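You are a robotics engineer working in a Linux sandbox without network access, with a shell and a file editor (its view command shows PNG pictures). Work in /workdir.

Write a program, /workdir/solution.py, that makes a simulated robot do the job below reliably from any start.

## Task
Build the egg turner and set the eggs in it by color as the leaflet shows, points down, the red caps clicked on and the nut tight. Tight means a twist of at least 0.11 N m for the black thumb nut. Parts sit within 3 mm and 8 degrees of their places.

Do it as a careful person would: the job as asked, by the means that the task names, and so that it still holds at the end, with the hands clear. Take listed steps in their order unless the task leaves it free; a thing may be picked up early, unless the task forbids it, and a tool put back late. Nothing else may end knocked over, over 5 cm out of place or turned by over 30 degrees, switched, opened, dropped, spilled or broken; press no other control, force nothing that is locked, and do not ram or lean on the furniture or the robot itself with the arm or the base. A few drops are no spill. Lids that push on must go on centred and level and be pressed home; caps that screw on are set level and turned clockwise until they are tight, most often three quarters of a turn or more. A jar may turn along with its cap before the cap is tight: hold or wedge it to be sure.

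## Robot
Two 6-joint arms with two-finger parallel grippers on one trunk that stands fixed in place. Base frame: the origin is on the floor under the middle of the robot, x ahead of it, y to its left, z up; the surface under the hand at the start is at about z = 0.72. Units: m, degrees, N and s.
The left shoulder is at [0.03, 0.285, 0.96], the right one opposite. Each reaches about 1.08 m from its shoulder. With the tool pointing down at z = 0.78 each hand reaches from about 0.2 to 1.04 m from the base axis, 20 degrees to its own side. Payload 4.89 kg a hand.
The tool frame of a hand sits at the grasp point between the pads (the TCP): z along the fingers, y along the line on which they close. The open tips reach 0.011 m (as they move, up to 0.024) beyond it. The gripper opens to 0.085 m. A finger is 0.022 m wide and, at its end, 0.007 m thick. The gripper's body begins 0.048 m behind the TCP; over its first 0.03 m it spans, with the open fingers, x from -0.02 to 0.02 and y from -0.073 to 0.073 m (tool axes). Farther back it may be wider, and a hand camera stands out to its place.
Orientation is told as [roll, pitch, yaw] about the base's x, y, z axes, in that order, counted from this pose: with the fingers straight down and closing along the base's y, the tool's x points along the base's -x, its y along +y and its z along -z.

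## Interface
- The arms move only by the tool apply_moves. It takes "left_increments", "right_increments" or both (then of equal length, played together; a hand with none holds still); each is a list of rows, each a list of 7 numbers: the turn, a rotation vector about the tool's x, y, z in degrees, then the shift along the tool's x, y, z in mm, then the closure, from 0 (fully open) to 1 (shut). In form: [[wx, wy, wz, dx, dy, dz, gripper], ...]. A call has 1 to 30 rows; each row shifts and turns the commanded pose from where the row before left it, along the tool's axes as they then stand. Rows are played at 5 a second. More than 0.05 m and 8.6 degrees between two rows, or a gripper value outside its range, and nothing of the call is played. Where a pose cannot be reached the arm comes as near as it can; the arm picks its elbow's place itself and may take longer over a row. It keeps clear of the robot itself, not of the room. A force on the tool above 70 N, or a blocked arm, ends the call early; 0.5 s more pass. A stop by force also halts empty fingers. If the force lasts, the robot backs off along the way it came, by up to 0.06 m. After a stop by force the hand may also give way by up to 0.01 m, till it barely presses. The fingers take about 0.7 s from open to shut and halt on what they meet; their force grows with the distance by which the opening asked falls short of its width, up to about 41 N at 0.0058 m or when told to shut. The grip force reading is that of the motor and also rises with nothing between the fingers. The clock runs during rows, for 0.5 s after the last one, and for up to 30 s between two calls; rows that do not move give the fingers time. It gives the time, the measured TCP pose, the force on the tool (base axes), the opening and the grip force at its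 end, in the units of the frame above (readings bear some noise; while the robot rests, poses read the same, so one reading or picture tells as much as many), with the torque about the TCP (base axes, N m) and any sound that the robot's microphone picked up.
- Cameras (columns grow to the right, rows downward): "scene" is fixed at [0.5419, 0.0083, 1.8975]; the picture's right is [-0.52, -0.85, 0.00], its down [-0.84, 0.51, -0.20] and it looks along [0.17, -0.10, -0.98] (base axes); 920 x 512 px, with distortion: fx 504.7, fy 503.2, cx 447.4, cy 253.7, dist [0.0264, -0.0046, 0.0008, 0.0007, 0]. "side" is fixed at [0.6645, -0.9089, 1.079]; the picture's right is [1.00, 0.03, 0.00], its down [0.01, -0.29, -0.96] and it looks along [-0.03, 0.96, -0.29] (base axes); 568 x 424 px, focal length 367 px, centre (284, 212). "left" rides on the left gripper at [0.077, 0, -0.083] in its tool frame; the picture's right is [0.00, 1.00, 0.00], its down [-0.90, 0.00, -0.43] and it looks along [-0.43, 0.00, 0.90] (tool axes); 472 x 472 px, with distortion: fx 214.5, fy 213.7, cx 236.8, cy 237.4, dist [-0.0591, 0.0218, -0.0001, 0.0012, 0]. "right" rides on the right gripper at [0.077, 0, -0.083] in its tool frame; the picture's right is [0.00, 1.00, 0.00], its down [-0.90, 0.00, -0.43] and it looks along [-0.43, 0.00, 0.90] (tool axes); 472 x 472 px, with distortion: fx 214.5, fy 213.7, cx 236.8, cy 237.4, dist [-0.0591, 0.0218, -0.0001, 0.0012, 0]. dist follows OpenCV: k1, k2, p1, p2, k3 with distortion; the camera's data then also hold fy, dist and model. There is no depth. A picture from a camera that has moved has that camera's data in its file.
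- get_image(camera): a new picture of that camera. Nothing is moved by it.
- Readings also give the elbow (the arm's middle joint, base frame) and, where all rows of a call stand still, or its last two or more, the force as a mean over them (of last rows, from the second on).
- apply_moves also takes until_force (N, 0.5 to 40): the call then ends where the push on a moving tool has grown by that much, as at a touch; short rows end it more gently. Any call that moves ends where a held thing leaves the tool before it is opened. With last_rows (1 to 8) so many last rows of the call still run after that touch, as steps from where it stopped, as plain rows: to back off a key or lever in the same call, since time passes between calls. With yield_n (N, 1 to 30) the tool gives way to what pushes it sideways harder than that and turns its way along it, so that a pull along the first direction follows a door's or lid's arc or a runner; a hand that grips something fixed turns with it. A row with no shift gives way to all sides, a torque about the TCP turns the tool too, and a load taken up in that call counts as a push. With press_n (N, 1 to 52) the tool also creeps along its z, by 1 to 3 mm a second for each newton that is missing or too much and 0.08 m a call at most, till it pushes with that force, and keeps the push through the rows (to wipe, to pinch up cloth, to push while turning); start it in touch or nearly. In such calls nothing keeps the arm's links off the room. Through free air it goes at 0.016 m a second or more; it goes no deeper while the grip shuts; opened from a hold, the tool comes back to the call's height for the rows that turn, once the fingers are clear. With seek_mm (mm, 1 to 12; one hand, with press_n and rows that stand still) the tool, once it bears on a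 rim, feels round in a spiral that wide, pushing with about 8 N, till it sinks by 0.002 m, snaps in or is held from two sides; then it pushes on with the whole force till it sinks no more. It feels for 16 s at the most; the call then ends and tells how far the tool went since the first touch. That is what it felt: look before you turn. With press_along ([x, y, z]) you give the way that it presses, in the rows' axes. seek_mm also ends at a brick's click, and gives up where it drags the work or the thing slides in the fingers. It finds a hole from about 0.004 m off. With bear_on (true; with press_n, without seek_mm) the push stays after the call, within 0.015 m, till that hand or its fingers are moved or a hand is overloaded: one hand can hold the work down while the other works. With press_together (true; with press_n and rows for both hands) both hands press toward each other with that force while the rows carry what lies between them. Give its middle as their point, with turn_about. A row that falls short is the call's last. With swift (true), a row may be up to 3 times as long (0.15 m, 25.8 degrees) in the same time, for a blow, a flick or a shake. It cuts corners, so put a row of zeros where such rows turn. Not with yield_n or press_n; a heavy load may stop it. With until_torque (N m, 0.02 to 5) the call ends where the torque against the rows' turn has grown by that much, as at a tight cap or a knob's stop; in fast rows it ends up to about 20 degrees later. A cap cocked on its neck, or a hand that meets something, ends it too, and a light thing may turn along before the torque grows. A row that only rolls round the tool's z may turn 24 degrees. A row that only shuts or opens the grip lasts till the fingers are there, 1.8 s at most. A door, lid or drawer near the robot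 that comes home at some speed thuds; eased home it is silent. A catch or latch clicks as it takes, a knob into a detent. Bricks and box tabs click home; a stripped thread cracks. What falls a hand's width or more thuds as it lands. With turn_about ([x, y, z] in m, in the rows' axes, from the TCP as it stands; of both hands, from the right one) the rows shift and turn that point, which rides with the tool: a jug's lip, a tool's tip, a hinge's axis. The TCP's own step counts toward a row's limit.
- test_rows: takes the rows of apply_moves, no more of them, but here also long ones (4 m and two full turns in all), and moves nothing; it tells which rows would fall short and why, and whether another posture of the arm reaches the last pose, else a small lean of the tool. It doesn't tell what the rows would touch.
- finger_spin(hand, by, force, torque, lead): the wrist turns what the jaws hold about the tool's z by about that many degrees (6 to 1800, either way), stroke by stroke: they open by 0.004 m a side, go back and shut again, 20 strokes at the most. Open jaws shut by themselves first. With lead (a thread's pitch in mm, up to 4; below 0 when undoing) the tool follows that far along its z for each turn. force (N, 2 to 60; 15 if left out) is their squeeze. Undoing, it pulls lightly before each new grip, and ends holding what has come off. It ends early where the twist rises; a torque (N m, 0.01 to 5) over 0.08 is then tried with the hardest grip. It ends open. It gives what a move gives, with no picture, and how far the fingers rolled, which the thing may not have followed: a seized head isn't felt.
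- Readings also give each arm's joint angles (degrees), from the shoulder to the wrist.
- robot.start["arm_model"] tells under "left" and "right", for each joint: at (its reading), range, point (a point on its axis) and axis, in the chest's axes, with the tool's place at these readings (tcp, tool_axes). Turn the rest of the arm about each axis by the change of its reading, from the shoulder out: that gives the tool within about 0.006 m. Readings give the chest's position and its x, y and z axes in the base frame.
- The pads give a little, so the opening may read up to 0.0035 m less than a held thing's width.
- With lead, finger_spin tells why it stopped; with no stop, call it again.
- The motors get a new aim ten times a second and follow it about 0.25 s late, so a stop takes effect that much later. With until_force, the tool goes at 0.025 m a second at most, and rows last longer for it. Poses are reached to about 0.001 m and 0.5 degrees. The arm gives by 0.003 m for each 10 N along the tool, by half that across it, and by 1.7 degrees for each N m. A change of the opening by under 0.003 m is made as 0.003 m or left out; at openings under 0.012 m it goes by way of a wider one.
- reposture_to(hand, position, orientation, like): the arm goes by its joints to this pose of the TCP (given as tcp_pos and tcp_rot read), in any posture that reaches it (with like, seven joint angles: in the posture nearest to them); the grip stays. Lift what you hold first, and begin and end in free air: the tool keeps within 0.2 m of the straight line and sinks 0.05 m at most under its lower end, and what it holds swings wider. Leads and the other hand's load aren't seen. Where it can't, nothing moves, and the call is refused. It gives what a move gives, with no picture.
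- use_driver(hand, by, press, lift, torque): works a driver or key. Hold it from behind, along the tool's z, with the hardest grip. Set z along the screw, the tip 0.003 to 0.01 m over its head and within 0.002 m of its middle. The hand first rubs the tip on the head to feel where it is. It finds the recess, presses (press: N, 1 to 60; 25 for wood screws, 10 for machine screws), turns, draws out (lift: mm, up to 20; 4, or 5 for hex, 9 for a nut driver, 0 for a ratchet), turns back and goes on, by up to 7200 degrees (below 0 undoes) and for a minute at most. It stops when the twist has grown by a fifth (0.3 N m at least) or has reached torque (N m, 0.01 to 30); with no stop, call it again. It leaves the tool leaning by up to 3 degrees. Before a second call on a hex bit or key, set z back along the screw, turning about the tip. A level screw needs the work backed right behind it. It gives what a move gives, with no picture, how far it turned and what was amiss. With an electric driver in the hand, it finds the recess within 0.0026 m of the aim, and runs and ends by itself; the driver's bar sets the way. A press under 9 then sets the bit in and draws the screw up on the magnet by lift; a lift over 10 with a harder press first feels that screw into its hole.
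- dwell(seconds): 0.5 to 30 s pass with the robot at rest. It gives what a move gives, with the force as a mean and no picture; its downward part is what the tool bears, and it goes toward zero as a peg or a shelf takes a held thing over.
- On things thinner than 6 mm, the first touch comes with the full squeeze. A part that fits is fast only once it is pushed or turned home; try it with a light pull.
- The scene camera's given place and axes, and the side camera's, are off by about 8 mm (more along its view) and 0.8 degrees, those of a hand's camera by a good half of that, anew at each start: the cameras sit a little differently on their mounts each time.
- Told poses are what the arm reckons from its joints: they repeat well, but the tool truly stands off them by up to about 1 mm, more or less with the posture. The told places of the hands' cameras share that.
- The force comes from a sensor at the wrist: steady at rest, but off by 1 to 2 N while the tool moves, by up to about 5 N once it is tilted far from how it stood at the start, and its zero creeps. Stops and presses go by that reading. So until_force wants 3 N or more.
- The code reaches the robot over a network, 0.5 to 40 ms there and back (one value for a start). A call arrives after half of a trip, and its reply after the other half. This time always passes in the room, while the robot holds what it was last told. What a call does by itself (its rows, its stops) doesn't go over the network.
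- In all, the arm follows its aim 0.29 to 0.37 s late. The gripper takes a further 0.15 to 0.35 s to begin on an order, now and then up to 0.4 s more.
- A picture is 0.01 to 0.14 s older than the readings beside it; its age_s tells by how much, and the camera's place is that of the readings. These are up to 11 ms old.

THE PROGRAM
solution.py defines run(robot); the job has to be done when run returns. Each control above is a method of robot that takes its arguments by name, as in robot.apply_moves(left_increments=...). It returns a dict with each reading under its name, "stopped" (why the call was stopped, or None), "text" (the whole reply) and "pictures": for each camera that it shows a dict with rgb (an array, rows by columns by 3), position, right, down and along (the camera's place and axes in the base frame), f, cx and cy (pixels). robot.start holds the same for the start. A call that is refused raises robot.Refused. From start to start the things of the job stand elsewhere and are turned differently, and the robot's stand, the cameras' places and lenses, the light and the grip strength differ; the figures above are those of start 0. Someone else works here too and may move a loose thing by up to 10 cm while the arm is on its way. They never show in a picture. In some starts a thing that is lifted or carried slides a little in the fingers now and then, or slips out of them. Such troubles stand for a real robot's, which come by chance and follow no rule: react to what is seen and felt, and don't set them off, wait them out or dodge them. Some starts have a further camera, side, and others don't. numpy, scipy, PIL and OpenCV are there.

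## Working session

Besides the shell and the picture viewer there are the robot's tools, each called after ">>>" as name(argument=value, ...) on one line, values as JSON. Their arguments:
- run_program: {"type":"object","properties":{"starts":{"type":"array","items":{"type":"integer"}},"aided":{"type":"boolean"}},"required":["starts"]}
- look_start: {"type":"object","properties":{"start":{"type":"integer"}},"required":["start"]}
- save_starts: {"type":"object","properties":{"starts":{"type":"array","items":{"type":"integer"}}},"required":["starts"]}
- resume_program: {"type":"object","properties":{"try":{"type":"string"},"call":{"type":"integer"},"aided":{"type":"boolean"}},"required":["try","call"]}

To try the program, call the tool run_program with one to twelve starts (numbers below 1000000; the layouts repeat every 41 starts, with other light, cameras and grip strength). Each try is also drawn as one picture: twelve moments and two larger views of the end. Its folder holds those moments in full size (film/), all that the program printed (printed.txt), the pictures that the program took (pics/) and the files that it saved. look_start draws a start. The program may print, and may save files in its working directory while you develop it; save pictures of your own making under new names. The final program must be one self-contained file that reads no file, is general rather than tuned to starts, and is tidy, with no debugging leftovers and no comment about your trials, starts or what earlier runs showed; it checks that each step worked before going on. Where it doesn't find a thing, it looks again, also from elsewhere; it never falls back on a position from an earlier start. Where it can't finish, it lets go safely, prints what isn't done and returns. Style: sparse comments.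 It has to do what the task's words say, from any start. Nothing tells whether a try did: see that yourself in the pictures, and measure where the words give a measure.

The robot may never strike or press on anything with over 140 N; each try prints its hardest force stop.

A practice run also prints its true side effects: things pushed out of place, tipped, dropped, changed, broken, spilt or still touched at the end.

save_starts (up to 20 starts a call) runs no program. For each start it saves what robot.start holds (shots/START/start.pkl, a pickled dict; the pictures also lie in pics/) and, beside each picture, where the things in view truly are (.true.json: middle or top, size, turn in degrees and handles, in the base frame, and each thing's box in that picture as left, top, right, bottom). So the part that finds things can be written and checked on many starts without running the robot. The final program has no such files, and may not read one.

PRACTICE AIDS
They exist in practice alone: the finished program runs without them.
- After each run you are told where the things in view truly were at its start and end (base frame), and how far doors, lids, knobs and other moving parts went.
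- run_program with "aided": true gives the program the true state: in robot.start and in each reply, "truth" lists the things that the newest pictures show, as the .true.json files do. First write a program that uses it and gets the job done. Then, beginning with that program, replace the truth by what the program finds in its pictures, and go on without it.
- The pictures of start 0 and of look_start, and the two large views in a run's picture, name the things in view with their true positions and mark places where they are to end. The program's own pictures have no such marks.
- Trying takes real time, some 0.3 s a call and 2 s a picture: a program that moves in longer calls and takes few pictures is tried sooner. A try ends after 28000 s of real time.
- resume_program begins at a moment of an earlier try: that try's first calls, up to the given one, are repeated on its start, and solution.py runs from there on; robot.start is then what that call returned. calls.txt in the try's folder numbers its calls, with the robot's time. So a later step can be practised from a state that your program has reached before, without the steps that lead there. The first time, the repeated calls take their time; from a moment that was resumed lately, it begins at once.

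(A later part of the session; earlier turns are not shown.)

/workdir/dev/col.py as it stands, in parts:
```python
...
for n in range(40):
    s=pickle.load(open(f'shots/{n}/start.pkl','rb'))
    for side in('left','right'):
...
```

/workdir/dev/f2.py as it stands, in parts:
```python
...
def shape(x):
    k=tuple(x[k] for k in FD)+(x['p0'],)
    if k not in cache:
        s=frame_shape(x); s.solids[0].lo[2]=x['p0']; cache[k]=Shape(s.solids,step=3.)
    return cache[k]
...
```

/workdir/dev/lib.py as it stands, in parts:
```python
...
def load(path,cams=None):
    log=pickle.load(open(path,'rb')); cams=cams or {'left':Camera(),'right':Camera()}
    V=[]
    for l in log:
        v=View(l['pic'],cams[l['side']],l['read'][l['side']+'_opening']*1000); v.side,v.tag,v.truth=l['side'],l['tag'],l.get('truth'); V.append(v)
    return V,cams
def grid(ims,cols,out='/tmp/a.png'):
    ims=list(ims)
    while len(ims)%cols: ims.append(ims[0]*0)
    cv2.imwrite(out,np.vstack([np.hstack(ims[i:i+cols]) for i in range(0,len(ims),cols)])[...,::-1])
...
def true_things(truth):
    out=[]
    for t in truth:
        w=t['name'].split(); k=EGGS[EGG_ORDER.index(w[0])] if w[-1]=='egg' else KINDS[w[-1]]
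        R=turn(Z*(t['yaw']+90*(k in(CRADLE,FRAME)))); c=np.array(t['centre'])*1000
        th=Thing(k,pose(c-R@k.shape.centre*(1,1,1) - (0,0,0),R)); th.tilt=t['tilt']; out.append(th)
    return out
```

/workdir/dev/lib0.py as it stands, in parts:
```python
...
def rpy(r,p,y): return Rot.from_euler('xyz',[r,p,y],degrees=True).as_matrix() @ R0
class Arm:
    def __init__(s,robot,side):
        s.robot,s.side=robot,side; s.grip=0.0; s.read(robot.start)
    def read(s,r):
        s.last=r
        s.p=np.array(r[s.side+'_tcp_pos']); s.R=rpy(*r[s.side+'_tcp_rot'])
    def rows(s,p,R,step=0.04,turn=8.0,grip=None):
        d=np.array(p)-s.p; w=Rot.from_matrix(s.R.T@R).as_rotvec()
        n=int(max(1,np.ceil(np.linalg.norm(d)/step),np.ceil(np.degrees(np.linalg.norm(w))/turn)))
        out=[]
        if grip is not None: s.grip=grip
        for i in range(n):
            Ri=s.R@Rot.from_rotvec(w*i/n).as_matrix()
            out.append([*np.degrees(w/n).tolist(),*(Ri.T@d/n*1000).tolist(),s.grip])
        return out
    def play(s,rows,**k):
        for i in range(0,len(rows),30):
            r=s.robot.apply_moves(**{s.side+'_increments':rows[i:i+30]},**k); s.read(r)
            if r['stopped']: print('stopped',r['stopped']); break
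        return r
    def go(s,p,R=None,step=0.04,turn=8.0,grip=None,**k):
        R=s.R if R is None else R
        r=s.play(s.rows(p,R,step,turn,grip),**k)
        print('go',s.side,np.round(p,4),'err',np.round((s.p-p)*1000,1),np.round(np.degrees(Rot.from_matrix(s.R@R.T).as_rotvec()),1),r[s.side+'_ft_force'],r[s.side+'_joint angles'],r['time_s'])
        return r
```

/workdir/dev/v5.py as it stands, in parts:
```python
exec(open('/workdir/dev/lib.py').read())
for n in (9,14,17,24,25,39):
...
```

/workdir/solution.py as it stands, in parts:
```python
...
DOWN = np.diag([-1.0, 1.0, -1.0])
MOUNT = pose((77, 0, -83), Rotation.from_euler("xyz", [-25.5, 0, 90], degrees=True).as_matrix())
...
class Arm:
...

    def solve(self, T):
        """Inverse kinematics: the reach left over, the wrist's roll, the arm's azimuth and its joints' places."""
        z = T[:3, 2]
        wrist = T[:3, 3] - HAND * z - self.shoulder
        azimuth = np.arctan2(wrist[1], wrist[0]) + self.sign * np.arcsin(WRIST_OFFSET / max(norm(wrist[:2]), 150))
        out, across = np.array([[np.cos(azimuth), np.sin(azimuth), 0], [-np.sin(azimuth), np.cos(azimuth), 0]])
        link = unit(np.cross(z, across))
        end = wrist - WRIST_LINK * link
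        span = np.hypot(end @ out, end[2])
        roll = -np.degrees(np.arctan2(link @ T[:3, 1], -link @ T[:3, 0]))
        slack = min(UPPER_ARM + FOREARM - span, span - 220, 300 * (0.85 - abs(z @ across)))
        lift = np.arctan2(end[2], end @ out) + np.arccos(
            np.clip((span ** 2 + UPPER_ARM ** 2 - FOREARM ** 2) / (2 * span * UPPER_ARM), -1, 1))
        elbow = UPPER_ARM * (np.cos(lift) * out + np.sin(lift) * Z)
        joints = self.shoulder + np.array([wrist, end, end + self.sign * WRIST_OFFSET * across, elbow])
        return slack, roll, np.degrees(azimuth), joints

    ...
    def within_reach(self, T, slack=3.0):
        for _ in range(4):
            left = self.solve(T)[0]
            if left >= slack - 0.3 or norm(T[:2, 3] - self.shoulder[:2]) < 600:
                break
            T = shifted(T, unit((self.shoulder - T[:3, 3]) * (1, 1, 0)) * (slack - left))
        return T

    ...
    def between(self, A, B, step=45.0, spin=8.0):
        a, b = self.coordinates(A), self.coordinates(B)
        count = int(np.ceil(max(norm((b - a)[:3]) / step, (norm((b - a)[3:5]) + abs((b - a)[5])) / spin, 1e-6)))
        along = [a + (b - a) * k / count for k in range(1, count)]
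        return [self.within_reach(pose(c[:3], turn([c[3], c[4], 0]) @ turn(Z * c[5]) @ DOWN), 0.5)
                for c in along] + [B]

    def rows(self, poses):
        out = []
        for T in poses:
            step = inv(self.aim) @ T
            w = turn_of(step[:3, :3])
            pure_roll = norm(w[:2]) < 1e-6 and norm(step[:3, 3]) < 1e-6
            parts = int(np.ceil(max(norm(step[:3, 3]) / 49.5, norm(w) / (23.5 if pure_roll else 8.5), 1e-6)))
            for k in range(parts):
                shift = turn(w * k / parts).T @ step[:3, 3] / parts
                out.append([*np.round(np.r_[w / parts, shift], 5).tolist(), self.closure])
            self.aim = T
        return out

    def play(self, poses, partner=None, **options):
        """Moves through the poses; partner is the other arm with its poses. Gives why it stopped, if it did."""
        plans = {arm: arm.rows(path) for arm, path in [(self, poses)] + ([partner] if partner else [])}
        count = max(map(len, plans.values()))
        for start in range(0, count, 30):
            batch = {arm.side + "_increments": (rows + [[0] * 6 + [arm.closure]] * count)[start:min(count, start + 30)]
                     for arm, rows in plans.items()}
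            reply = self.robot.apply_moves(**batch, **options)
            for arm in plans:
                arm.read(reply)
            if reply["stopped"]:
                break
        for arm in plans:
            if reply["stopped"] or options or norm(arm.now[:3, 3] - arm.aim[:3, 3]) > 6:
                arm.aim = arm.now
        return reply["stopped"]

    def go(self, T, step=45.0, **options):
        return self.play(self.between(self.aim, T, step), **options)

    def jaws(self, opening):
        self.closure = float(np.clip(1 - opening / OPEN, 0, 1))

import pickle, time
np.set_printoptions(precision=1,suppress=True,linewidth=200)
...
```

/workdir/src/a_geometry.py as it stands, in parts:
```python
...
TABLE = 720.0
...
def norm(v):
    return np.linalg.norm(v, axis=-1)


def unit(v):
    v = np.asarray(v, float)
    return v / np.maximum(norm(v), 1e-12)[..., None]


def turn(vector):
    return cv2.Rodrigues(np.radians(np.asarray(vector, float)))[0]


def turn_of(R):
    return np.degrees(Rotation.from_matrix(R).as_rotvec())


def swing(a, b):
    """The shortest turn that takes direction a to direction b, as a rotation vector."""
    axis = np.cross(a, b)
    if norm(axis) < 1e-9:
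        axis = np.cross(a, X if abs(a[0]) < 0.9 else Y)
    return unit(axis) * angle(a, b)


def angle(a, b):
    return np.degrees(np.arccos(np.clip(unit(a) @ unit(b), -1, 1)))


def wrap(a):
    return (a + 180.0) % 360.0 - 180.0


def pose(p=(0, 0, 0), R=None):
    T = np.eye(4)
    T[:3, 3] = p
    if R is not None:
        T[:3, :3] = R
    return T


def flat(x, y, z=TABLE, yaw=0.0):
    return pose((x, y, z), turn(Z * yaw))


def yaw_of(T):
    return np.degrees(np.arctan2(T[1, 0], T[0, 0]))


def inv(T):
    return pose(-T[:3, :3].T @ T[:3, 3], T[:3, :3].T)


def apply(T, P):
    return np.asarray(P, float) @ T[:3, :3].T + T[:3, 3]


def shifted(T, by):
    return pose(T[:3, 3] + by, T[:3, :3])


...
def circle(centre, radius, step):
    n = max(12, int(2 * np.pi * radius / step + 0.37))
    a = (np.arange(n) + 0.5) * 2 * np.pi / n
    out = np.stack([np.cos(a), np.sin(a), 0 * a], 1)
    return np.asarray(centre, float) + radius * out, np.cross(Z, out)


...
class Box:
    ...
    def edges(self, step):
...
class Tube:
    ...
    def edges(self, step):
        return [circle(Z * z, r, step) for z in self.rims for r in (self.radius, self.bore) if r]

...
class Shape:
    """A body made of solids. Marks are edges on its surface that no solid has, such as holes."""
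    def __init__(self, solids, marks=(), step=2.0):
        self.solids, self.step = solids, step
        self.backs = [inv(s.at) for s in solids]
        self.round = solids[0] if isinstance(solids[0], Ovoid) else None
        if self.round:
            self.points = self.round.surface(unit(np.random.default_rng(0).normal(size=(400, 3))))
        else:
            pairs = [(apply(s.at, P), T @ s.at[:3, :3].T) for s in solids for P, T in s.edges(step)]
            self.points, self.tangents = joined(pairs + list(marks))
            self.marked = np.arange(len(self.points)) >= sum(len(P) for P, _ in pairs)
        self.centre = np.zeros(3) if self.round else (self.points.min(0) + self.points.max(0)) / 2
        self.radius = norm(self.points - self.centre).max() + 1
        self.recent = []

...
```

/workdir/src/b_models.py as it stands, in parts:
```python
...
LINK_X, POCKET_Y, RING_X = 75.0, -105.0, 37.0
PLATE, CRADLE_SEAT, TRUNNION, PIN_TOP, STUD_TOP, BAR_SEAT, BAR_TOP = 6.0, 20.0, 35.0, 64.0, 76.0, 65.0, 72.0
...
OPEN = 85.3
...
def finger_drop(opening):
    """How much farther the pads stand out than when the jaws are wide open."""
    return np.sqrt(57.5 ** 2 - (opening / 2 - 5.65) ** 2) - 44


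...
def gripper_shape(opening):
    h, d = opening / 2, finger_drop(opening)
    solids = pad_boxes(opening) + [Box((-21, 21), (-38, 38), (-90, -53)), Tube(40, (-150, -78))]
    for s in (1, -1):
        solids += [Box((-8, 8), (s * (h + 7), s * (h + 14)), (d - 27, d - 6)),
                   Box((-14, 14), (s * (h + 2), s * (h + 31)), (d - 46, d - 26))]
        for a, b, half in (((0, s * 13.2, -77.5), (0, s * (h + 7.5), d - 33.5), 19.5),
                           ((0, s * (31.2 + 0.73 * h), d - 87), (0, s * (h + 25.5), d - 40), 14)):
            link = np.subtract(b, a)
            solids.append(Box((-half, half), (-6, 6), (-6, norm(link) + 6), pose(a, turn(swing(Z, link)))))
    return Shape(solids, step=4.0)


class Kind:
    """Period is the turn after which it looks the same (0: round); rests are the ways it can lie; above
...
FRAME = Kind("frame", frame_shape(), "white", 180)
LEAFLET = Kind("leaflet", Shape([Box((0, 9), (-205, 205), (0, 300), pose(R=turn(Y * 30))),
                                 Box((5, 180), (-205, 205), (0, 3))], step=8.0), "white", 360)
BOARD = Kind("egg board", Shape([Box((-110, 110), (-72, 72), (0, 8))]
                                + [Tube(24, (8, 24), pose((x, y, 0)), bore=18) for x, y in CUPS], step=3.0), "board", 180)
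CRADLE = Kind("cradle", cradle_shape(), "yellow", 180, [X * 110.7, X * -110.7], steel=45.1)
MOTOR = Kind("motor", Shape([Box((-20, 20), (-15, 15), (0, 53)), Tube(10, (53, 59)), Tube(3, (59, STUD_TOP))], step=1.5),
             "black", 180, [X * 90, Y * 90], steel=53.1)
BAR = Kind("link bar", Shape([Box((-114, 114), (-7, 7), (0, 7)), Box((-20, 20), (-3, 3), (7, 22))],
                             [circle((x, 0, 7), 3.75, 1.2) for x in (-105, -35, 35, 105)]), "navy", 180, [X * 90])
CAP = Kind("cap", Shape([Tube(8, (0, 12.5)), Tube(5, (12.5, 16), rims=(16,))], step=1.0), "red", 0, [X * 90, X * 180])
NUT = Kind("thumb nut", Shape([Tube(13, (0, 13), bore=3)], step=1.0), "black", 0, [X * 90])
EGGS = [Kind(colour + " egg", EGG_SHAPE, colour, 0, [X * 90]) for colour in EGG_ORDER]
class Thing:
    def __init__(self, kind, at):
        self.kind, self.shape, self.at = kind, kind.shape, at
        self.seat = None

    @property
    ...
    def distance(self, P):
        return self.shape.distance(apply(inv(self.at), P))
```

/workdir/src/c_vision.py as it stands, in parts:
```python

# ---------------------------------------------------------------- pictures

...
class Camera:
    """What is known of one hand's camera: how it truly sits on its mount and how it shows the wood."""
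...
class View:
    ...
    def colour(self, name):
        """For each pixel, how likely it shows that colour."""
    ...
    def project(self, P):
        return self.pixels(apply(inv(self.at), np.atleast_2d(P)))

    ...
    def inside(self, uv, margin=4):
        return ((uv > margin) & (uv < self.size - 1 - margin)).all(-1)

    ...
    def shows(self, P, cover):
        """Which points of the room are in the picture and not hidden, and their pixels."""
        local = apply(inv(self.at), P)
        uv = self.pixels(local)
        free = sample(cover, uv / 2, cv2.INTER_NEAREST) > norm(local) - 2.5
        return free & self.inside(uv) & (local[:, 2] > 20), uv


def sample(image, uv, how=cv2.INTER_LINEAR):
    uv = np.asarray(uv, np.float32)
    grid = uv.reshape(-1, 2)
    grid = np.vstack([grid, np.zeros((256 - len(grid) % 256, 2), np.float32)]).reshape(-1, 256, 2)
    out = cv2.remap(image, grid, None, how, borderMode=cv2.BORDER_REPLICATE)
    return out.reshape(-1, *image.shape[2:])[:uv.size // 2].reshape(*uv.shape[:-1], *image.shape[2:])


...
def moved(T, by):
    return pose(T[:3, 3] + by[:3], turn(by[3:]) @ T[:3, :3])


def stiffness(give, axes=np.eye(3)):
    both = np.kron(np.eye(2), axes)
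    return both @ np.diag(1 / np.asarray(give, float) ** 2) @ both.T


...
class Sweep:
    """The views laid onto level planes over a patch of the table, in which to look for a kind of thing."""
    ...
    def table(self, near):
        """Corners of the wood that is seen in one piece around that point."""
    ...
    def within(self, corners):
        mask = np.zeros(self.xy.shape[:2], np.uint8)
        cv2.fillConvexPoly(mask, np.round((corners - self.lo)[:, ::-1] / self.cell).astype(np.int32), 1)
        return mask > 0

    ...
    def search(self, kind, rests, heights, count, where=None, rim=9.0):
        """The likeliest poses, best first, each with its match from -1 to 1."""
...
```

```bash
cd /workdir
cat > dev/v6.py <<'EOF'
exec(open('/workdir/dev/lib.py').read())
K=Kind('h',Shape(gripper_shape(85).solids+[Box((-22,22),(-22,22),(-32,2),MOUNT),Tube(40,(-190,-150))],step=3.),'black',0)
c=[]
for n in range(40):
    s=pickle.load(open(f'shots/{n}/start.pkl','rb'))
    for cam in('side','scene'):
      if cam not in s['pictures']: continue
      v=View(s['pictures'][cam],Camera(),85); v.tool=pose((0,0,-5000))
      for side in('left','right'):
        T=View(s['pictures'][side],Camera(),85).tool; p=apply(T,(40,0,-90)); uv=v.project(p)[0]
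        if v.inside(uv,45): c.append((norm(p-v.eye)/v.f[0]/max(.05,abs(unit(p-v.eye)@T[:3,1]))**2,n,v,T))
c.sort(key=lambda x:x[0]); ims=[]
for _,n,v,T in c[:4]:
    P,M,o=K.shape.edges(apply(inv(T),v.eye)); uv=v.project(apply(T,P[o])); lo=uv.min(0)-15; s=450/(np.ptp(uv,axis=0).max()+30)
    im=cv2.warpAffine((255*(v.image/255)**.5).astype(np.uint8),np.array([[s,0,-lo[0]*s],[0,s,-lo[1]*s]]),(450,450),flags=cv2.INTER_CUBIC)
    for p in (uv-lo)*s: cv2.circle(im,(int(p[0]),int(p[1])),1,(0,255,0),-1)
    ims.append(im)
grid(ims,4)
EOF
python3 dev/v6.py
```

```text
(no output)
```

View /tmp/a.png

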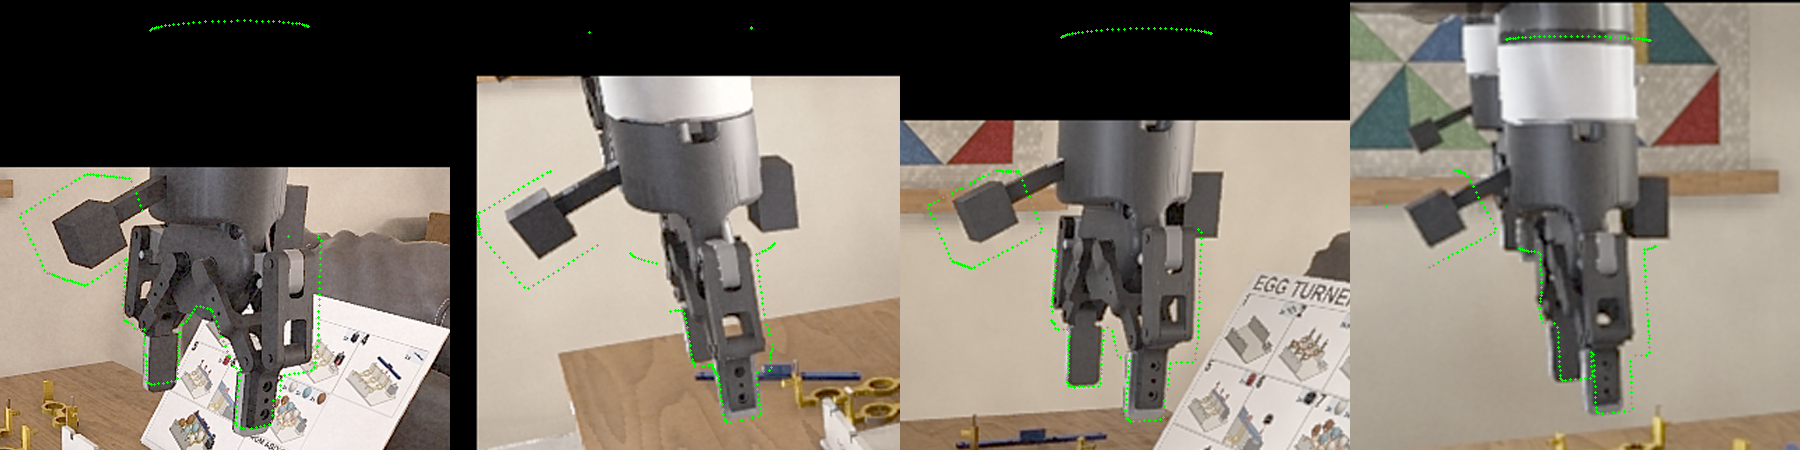

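```bash
cd /workdir; python3 - <<'EOF'
s=open('src/b_models.py').read()
s=s.replace("[Box((-21, 21), (-38, 38), (-90, -53)), Tube(40, (-150, -78))]","[Box((-21, 21), (-38, 38), (-98, -53)), Tube(40, (-190, -96))]")
s=s.replace("        self.seat = None\n","        self.seat, self.lost = None, False\n")
open('src/b_models.py','w').write(s)
s=open('src/d_arm.py').read()
i,j=s.index('class Arm:'),s.index('    def solve')
s=s[:i]+'''class Arm:
    """Every move is counted from the measured pose, so asking for a pose again takes out what was missed."""

    def __init__(self, robot, side):
        self.robot, self.side = robot, side
        self.sign = 1 if side == "left" else -1
        base = robot.start["arm_model"][side]["point"][0]
        self.shoulder = 1000 * (np.array(base) + robot.start["chest position"])
        self.camera, self.bias, self.closure = Camera(), np.zeros(6), 0.0
        self.held, self.hold = None, None
        self.read(robot.start)

    def read(self, reply):
        R = Rotation.from_euler("xyz", reply[self.side + "_tcp_rot"], degrees=True).as_matrix() @ DOWN
        self.reply, self.reading = reply, pose(1000 * np.array(reply[self.side + "_tcp_pos"]), R)
        self.opening = 1000 * reply[self.side + "_opening"]
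        self.force = np.array(reply[self.side + "_ft_force"], float)
        if self.held:
            self.held.at = self.now @ self.hold

    @property
    def now(self):
        return moved(self.reading, self.bias)

    def look(self):
        """Takes a picture; its camera's place also trims the readings of the tool's pose."""
        view = View(self.robot.get_image(camera=self.side)["pictures"][self.side], self.camera, self.opening)
        self.bias = np.r_[view.tool[:3, 3] - self.reading[:3, 3], turn_of(view.tool[:3, :3] @ self.reading[:3, :3].T)]
        self.read(self.reply)
        return view

'''+s[j:]
i=s.index('    def rows')
s=s[:i]+'''    def rows(self, poses):
        out, last = [], self.now
        for T in poses:
            step = inv(last) @ T
            w = turn_of(step[:3, :3])
            pure_roll = norm(w[:2]) < 1e-6 and norm(step[:3, 3]) < 1e-6
            parts = int(np.ceil(max(norm(step[:3, 3]) / 49.5, norm(w) / (23.5 if pure_roll else 8.5), 1e-6)))
            for k in range(parts):
                shift = turn(w * k / parts).T @ step[:3, 3] / parts
                out.append([*np.round(np.r_[w / parts, shift], 5).tolist(), self.closure])
            last = T
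        return out

    def play(self, poses, partner=None, **options):
        """Moves through the poses; partner is the other arm with its poses. Gives why it stopped, if it did."""
        plans = {arm: arm.rows(path) for arm, path in [(self, poses)] + ([partner] if partner else [])}
        count = max(map(len, plans.values()))
        for start in range(0, count, 30):
            batch = {arm.side + "_increments": (rows + [[0] * 6 + [arm.closure]] * count)[start:min(count, start + 30)]
                     for arm, rows in plans.items()}
            reply = self.robot.apply_moves(**batch, **options)
            for arm in plans:
                arm.read(reply)
            if reply["stopped"]:
                break
        return reply["stopped"]

    def go(self, T, step=45.0, **options):
        return self.play(self.between(self.now, T, step), **options)

    def shape_jaws(self, opening):
        self.closure = float(np.clip(1 - opening / OPEN, 0, 1))

    def jaws(self, opening):
        self.shape_jaws(opening)
        self.play([self.now])
'''
open('src/d_arm.py','w').write(s)
EOF
cat > src/e_scene.py <<'EOF'


# ---------------------------------------------------------------- what is on the table

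# Per kind: how many there are, the heights at which it is looked for, and the least score of a true match.
LOOKS = {BOARD: (1, (6, 20), 0.3), CRADLE: (3, (6, 40), 0.26), BAR: (1, (6,), 0.4), MOTOR: (1, (20, 40), 0.35),
         CAP: (3, (10,), 0.42), **{kind: (2, (20, 40), 0.45) for kind in EGGS}, NUT: (1, (10,), 0.45)}
HALF_TURN = flat(0, 0, 0, 180)
UPSIDE_DOWN = pose(R=turn(X * 180))


def pin_shows(at, views, covers):
    """How clearly a steel pin stands at the +x end of a cradle in that pose."""
    P = apply(at, [(LINK_X, 0, z) for z in np.linspace(50, PIN_TOP - 1, 8)])
    total = count = 0
    for view, cover in zip(views, covers):
        seen, uv = view.shows(P, cover)
        across = np.cross(at[:3, 2], unit(P[0] - view.eye))
        across = unit(across + 0.1 * at[:3, 1] * np.sign(across @ at[:3, 1])) * 6.5
        own, left, right = (sample(view.tints, view.project(P + s * across)) * (1, 1, 0.4) for s in (0, 1, -1))
        steel = 1 - np.maximum(sample(view.colour("yellow"), uv), sample(view.colour("wood"), uv) * 0.7)
        weight = seen / norm(P - view.eye) ** 2
        total, count = total + weight @ (steel * np.minimum(norm(own - left), norm(own - right))), count + weight.sum()
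    return total / count if count else None


def pin_first(at, views, covers):
    """Turns a cradle's pose round if its pin shows at the other end."""
    here, there = (pin_shows(T, views, covers) for T in (at, at @ HALF_TURN))
    return at @ HALF_TURN if (0.15 if there is None else there) > (0.15 if here is None else here) else at


def point_evidence(egg, views, prior, covers):
    """Fits an egg both ways round. Gives the fit as it lay, the other one, and how much better the first is."""
    turned = Thing(egg.kind, egg.at @ UPSIDE_DOWN)
    fits = [Fit(e, views, prior, 2.5, covers=covers) for e in (egg, turned)]
    return fits[0], fits[1], fits[1].cost - fits[0].cost


class Scene:
    def __init__(self):
        self.things, self.table = [], np.zeros((0, 2), np.float32)
        self.frame = self.leaflet = None

    def of(self, kind):
        return [t for t in self.things if t.kind is kind]

    def besides(self, *things):
        return [t for t in self.things if not t.lost and not any(t is other for other in things)]

    def covers(self, views, *things):
        return [view.cover(self.besides(*things)) for view in views]

    def on_table(self, p, margin=0.0):
        return cv2.pointPolygonTest(self.table, (float(p[0]), float(p[1])), True) >= margin

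    def find_frame(self, views):
        sweep = Sweep(views, [], (300, -600), (1300, 900), 8.0)
        seeds = [Thing(FRAME, t.at @ flip) for t, _ in sweep.search(FRAME, FRAME.rests, (3, 20, 40), 3, rim=24)
                 for flip in (np.eye(4), HALF_TURN)]
        best = max((Fit(seed, views, FLAT, 16) for seed in seeds), key=lambda f: f.score, default=None)
        if best and best.score > 0.42:
            self.frame = best.thing
            self.things.append(self.frame)
        return self.frame

    def find_table(self, views):
        sweep = Sweep(views, self.besides(), (200, -900), (1400, 1100), 6.0)
        corners = np.vstack([self.table, sweep.table(self.frame.middle), self.frame.middle[:2]]).astype(np.float32)
        self.table = cv2.convexHull(corners)[:, 0]
        if not self.leaflet:
            seeds = sweep.search(LEAFLET, LEAFLET.rests, (6,), 5, sweep.within(self.table), rim=18)
            best = max((Fit(t, views, FLAT, 25, self.things) for t, _ in seeds), key=lambda f: f.score, default=None)
            if best and best.score > 0.3:
                self.leaflet = best.thing
                self.things.append(self.leaflet)

    def match(self, seed, views, doubt, covers):
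        """The best fit near a seed, with the ends of a cradle and the lie of an egg tried both ways."""
        if seed.kind in EGGS:
            first = Fit(seed, views, stiffness((30, 30, 12, 3, 3, 3)), doubt + 4, covers=covers)
            if first.score < 0.12:
                return first
            axes = [first.at[:3, 2]] + [turn(Z * yaw) @ unit((1, 0, 0.3)) for yaw in (0, 60, 120, 180, 240, 300)] + [Z]
            fit = max((Fit(Thing(seed.kind, pose(first.at[:3, 3], turn(swing(Z, axis)))), views, LOOSE, 7, covers=covers)
                       for axis in axes), key=lambda f: f.score)
            egg = fit.thing if fit.at[2, 2] > 0 else Thing(seed.kind, fit.at @ UPSIDE_DOWN)
            fit, other, evidence = point_evidence(egg, views, LOOSE, covers)
            best = fit if evidence > 0 or egg.lean < 20 else other
            best.evidence = evidence
            return best
        fit = Fit(seed, views, FLAT, doubt, covers=covers)
        if seed.kind is CRADLE:
            fit.thing.at = pin_first(fit.at, views, covers)
        return fit

    def missing(self):
        return [kind for kind, (count, _, _) in LOOKS.items() if len([t for t in self.of(kind) if not t.lost]) < count]

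    def gather(self, views, around=None, reach=160.0):
        """Looks for whatever is missing, all over the table or around one place."""
        lo, hi = self.table.min(0) - 20, self.table.max(0) + 20
        if around is not None:
            lo, hi = around[:2] - reach - 100, around[:2] + reach + 100
        sweep = Sweep(views, self.besides(), lo, hi)
        where = sweep.within(self.table)
        for kind in self.missing():
            count, heights, least = LOOKS[kind]
            for rests in filter(None, (kind.rests[:1], [] if kind in EGGS else kind.rests[1:])):
                known = self.besides()
                wanted = count - sum(t.kind is kind for t in known)
                if not wanted:
                    break
                covers = self.covers(views)
                seeds = [(t, value) for t, value in sweep.search(kind, rests, heights, wanted + 4, where)
                         if value > 0.25 and not self.taken(t)]
                fits = [(self.match(t, views, 6, covers), value) for t, value in seeds]
                for fit, _ in sorted(fits, key=lambda pair: -pair[0].score * pair[1]):
                    if wanted and fit.score >= least and fit.seen > 0.5 and not self.taken(fit.thing):
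                        self.add(fit.thing)
                        wanted -= 1

    def taken(self, thing):
        """Whether a known thing fills the place."""
        points = apply(thing.at, thing.shape.points[::5])
        return any(norm(t.middle - thing.middle) < t.shape.radius + thing.shape.radius
                   and (t.distance(thing.middle[None])[0] < 0 or (t.distance(points) < -1).mean() > 0.08)
                   for t in self.besides())

    def add(self, thing):
        lost = [t for t in self.of(thing.kind) if t.lost]
        if lost:
            old = min(lost, key=lambda t: norm(t.middle - thing.middle))
            old.at, old.lost, old.seat = thing.at, False, None
        else:
            self.things.append(thing)

    def refit_frame(self, view):
        """Trims the frame's place, and that of all that sits in it, to a close view."""
        fit = Fit(self.frame, [view], stiffness((1, 1, 0.15, 0.02, 0.02, 0.2)), 3.0, self.besides())
        if fit.score > 0.3:
            self.frame.at = fit.at
            for thing in self.things:
                if thing.seat is not None:
                    thing.at = fit.at @ thing.seat
        return fit
EOF
cat > src/f_plan.py <<'EOF'


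# ---------------------------------------------------------------- planning

BULK = Shape([Box((-17, 17), (-17, 17), (-34, 4), MOUNT), Box((-64, -36), (-16, 16), (-122, -84)),
              Tube(42, (-140, -120)), Tube(48, (-200, -170))], step=8.0).points


@functools.lru_cache(None)
def hand_points(opening):
    """Points on the pads' edges and on the rest of the hand."""
    h, d = opening / 2, finger_drop(opening)
    pads = Shape([Box((-11, 11), (s * h, s * (h + 7.5)), (d - 26.5, d + 11)) for s in (1, -1)], step=4.0).points
    corners = np.array(list(itertools.product((-11, 11), (-h - 7.5, -h, h, h + 7.5), (d + 11,))))
    rest = gripper_shape(opening).points
    return np.vstack([pads, corners]), np.vstack([rest[rest[:, 2] < d - 5.9][::2], BULK])


def gap_to(P, things, most):
    """The least distance from the points to the things, if under most."""
    lo, hi = P.min(0), P.max(0)
    for thing in things:
        middle = thing.middle
        if norm(middle - np.clip(middle, lo, hi)) < thing.shape.radius + most:
            local = apply(inv(thing.at), P)
            near = ((local > thing.shape.lo - most) & (local < thing.shape.hi + most)).all(1)
            if near.any():
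                most = min(most, thing.shape.distance(local[near]).min())
    return most


def hand_gap(arm, T, opening, things, most=12.0, load=None):
    """How near the hand, its wrist and its load come to the things and the table."""
    pads, rest = (apply(T, P) for P in hand_points(round(opening)))
    joints = arm.solve(T)[3][:3]
    gap = min(most, rest[:, 2].min() - TABLE, pads[:, 2].min() - TABLE + most, joints[:, 2].min() - TABLE - 70)
    gap = gap_to(joints, things, gap + 70) - 70
    return gap_to(np.vstack([pads, rest] + ([] if load is None else [apply(T, load)])), things, gap)


def raised(T, by):
    return shifted(T, Z * by)


def load_of(thing, hold):
    points = thing.shape.points
    return apply(hold, points[::max(1, len(points) // 250)])


class Pinch:
    """A way to take a thing: the middle of the grip and the closing direction (None: any across its axis) in the
    thing's axes, its width, how far the tips should pass the middle, and the height on it that they stay above."""

    def __init__(self, middle, across, width, bite, floor, cost=0.0):
        self.middle, self.across, self.width = np.array(middle, float), across, width
        self.bite, self.floor, self.cost = bite, floor, cost


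PINCHES = {CRADLE: [Pinch((0, 0, 4), Y, 14, 3, 1.2)],
           BAR: [Pinch((0, 0, 15), Y, 6, 7, 8.5)] + [Pinch((x, 0, 4), Y, 14, 3, 1.2, cost=6) for x in (-66, 66)],
           MOTOR: [Pinch((0, 0, 40), Y, 30, 14, 22), Pinch((0, 0, 40), X, 40, 14, 22)],
           CAP: [Pinch((0, 0, 8), None, 16, 5, 2.5)], NUT: [Pinch((0, 0, 7), None, 26, 5, 2.2)],
           **{kind: [Pinch((0, 0, 0), None, 43, 9, -28)] for kind in EGGS}}


def closing_directions(thing, pinch):
    R = thing.at[:3, :3]
    if pinch.across is not None:
        ways = [R @ pinch.across]
    elif thing.lean < 20 or thing.lean > 160:
        ways = [unit(np.cross(turn(Z * yaw) @ X, R[:, 2])) for yaw in range(0, 180, 15)]
    else:
        level = unit(np.cross(Z, R[:, 2]))
        ways = [turn(R[:, 2] * roll) @ level for roll in ((0, 15, -15, 30, -30) if thing.shape.round else (0,))]
    return [s * way for way in ways if abs(way[2]) < 0.52 for s in (1, -1)]


def grasps(thing):
    """Tool poses in which the jaws can close on the thing, each with its pinch and a cost."""
    pitches = (0, 4, -4, 8, -8, 13, -13, 19, -19, 26, -26) if thing.lean < 20 else range(-60, 43, 6)
    for pinch in PINCHES[thing.kind]:
        middle, tip = apply(thing.at, pinch.middle), finger_drop(pinch.width) + 11
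        corners = np.array(list(itertools.product((-11, 11), (-pinch.width / 2 - 7.5, pinch.width / 2 + 7.5), (tip,))))
        for y, pitch in itertools.product(closing_directions(thing, pinch), pitches):
            z = turn(y * -pitch) @ unit(y * y[2] - Z)
            R = np.array([np.cross(y, z), y, z]).T
            back = tip - pinch.bite
            for up, floor in ((Z, TABLE + 1.2), (thing.at[:3, 2], thing.at[:3, 2] @ thing.at[:3, 3] + pinch.floor)):
                if z @ up < -0.2:
                    back = max(back, (floor - ((middle + corners @ R.T) @ up).min()) / -(z @ up))
            if back < tip + (-5 if thing.shape.round else 4.5):
                yield pose(middle - back * z, R), pinch, pinch.cost + angle(z, -Z) / 6


class Goal:
    """Where a thing is to go: poses to choose from, and the heights over them of the last look and of first touch."""

    def __init__(self, poses, hover, entry, steepest=70.0, seats=None):
        self.poses, self.hover, self.entry, self.steepest, self.seats = poses, hover, entry, steepest, seats


class Plan:
    def __init__(self, cost, arm, thing, pinch, grasp, opening):
        self.cost, self.arm, self.thing, self.pinch, self.grasp, self.opening = cost, arm, thing, pinch, grasp, opening


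def reach_cost(arm, T, lift=30.0):
    """None if the arm can't come down on T from above, else a cost that grows near the end of its reach."""
    (slack, roll, _, _), above = arm.solve(T), arm.solve(raised(T, lift))[0]
    if min(slack, above) < 1.5 or abs(roll) > 168:
        return None
    return max(0.0, 14 - min(slack, above)) / 3 + max(0.0, abs(roll) - 100) / 50


def column_gap(arm, T, opening, things, most, height):
    gap = most
    for h in np.arange(0, height, 12.0):
        gap = hand_gap(arm, raised(T, h), opening, things, gap)
        if gap < 0:
            break
    return gap


def best_place(arm, thing, hold, goal, width, things, roll=0.0, limit=np.inf):
    """The cheapest of the goal's poses for a thing held in that way: its cost, its index and the opening to let go."""
    options, best = [], (limit, None, None)
    for index, at in enumerate(goal.poses):
        T = at @ inv(hold)
        lean = angle(T[:3, 2], -Z)
        cost = reach_cost(arm, T, goal.entry + 5) if lean <= goal.steepest and abs(T[2, 1]) < 0.52 else None
        if cost is not None:
            options.append((cost + lean / 6 + abs(arm.solve(T)[1] - roll) / 70, index, T))
    for cost, index, T in sorted(options, key=lambda option: option[0]):
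        if cost >= best[0]:
            break
        for extra, spare in ((0.0, 12), (1.0, 7)):
            gap = column_gap(arm, T, width + spare, things, 4.0, 50)
            if gap > 0.8 and cost + extra + (4 - gap) < best[0]:
                best = cost + extra + (4 - gap), index, width + spare
            if gap > 3:
                break
    return best


def best_plan(arms, candidates, goal, scene, limit=60.0):
    """The cheapest way for one of the arms to bring one of the things to the goal. Arms maps each to a cost."""
    options, best = [], None
    for thing in candidates:
        for (T, pinch, cost), arm in itertools.product(grasps(thing), arms):
            reach = reach_cost(arm, T)
            if reach is not None:
                roll = arm.solve(T)[1]
                cost += reach + arms[arm] + abs(roll - arm.solve(arm.now)[1]) / 70 + norm(T[:3, 3] - arm.now[:3, 3]) / 400
                lean = angle((inv(thing.at) @ T)[:3, 2], -Z)
                if lean <= goal.steepest + 1:
                    options.append((cost + lean / 6, cost, arm, thing, pinch, T, roll))
    hopeless = set()
    for least, cost, arm, thing, pinch, T, roll in sorted(options, key=lambda option: option[0]):
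        hold = inv(T) @ thing.at
        key = (arm, pinch, *np.round(hold[:3, 2 if thing.kind.period == 0 else slice(3)] * 40).ravel())
        if least >= limit:
            break
        if key in hopeless:
            continue
        others = scene.besides(thing)
        for extra, spare in ((0.0, 16), (1.5, 9)):
            gap = column_gap(arm, T, pinch.width + spare, others, 7.0, 85)
            total = cost + extra + 0.8 * (7 - gap)
            if gap > 1.2 and hand_gap(arm, T, pinch.width + spare, [thing], 2.0) > 1.0 and total + least - cost < limit:
                place, index, _ = best_place(arm, thing, hold, goal, pinch.width, others, roll, limit - total)
                if index is not None:
                    best, limit = Plan(total + place, arm, thing, pinch, T, pinch.width + spare), total + place
                elif best is None:
                    hopeless.add(key)
            if gap > 6:
                break
    return best


def route(arm, goal, things):
    """Poses from where the hand is to the goal: up, across as low as is clear of the things, and down."""
    start = arm.now
    opening = max(arm.opening, OPEN * (1 - arm.closure))
    load = load_of(arm.held, arm.hold) if arm.held else None
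    ends = min(hand_gap(arm, T, opening, things, 18.0, load) for T in (start, goal))
    best = (-np.inf, None)
    for rise, pull in sorted(itertools.product(range(0, 300, 25), (0, 90, 180)), key=lambda o: o[0] + o[1]):
        z = max(start[2, 3], goal[2, 3]) + rise
        first = start if rise == 0 and start[2, 3] > z - 40 else arm.within_reach(raised(start, z - start[2, 3]))
        last = goal if rise == 0 and goal[2, 3] > z - 150 else arm.within_reach(raised(goal, z - goal[2, 3]))
        fine, path = [], []
        for step, out in ((14.0, fine), (45.0, path)):
            across = arm.between(first, last, step, step / 5.5)
            bow = pull * np.sin(np.pi * np.arange(1, len(across) + 1) / len(across))
            out += [shifted(T, -X * b) for T, b in zip(across, bow)]
        gap = 18.0
        for T in fine + (arm.between(last, goal, 14.0) if last is not goal else []):
            gap = hand_gap(arm, T, opening, things, gap, load)
            if gap <= best[0]:
                break
        if gap > best[0]:
            up = arm.between(start, first) + [first] if first is not start else []
            down = [last] + arm.between(last, goal) if last is not goal else []
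            best = gap, up + path + down
            if gap > min(16.0, ends - 0.5) and (gap > 8 or rise >= 50):
                break
    return best[1]
EOF
python3 - <<'EOF'
s=open('/workdir/src/a_geometry.py').read()
s=s.replace('''        self.centre = np.zeros(3) if self.round else (self.points.min(0) + self.points.max(0)) / 2
''','''        self.lo, self.hi = self.points.min(0) - 0.5, self.points.max(0) + 0.5
        self.centre = np.zeros(3) if self.round else (self.lo + self.hi) / 2
''')
open('/workdir/src/a_geometry.py','w').write(s)
EOF
cat > dev/v7.py <<'EOF'
exec(open('/workdir/dev/lib.py').read())
for n in (9,14,17,24,25,39):
    c,fr=pickle.load(open(f'/tmp/cal{n}.pkl','rb')); V,_=load(f'runs/005_start{n}/log.pkl',c); t0=time.time()
    S=Scene(); S.frame=Thing(FRAME,fr['left']); S.things=[S.frame]; W=V[:7]+[V[9]]
    S.find_table(W); S.gather(W); T=true_things(V[2].truth); print(n,'missing',[k.name for k in S.missing()],round(time.time()-t0,1))
    o=[]
    for t in S.things[2:]:
        m=[x for x in T if x.kind is t.kind]
        if m:
            x=min(m,key=lambda x:norm(x.middle-t.middle)); d=norm(x.middle-t.middle)
            if t.kind in EGGS: o.append(f'{t.kind.name[:5]} {d:.1f} lean {t.lean:.0f}/{x.tilt}')
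            elif t.kind.period: o.append(f'{t.kind.name[:5]} {d:.1f} {wrap(yaw_of(t.at)-yaw_of(x.at)):.0f}')
            elif d>2.5: o.append(f'{t.kind.name[:5]} {d:.1f}')
    print('   ','; '.join(o)); pickle.dump([(t.kind.name,t.at) for t in S.things]+[S.table],open(f'/tmp/scene{n}.pkl','wb'))
EOF
python3 dev/v7.py
```

```text
9 missing ['white egg', 'blue egg', 'brown egg'] 13.8
    egg b 0.6 180; cradl 0.2 0; cradl 0.1 0; cradl 0.8 -0; link  0.9 0; motor 1.0 -179; white 507.2 lean 70/0; brown 2.8 lean 5/0
14 missing ['white egg', 'brown egg'] 21.0
    egg b 0.6 -180; cradl 0.8 -0; cradl 0.2 0; cradl 0.9 -0; link  0.6 180; motor 1.0 -2; white 0.7 lean 42/39; blue  1.6 lean 3/0; blue  0.5 lean 1/0
17 missing ['blue egg', 'brown egg'] 17.3
    cradl 0.2 0; cradl 0.6 0; cradl 1.4 0; link  0.2 -180; motor 4.9 9; white 0.7 lean 1/0; white 133.5 lean 85/0; blue  0.5 lean 1/0; brown 1.3 lean 1/0
24 missing ['white egg', 'blue egg'] 18.1
    cradl 0.4 1; cradl 0.7 0; cradl 0.2 -1; link  0.9 -180; motor 0.6 0; blue  1.1 lean 3/0; brown 1.1 lean 2/0; brown 1.4 lean 3/0
25 missing ['blue egg'] 20.9
    egg b 1.9 180; cradl 0.5 -0; cradl 0.7 -1; cradl 0.5 -180; link  1.0 179; motor 1.4 -1; white 1.4 lean 84/83; white 150.4 lean 92/83; blue  0.8 lean 3/0; brown 1.2 lean 2/0; brown 0.9 lean 74/113
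39 missing ['white egg', 'blue egg'] 19.8
    cradl 0.5 -0; cradl 0.4 -0; cradl 0.9 0; link  1.5 -180; motor 1.4 -0; white 0.2 lean 2/0; blue  0.7 lean 105/104; brown 0.2 lean 1/0; brown 0.3 lean 5/0
```

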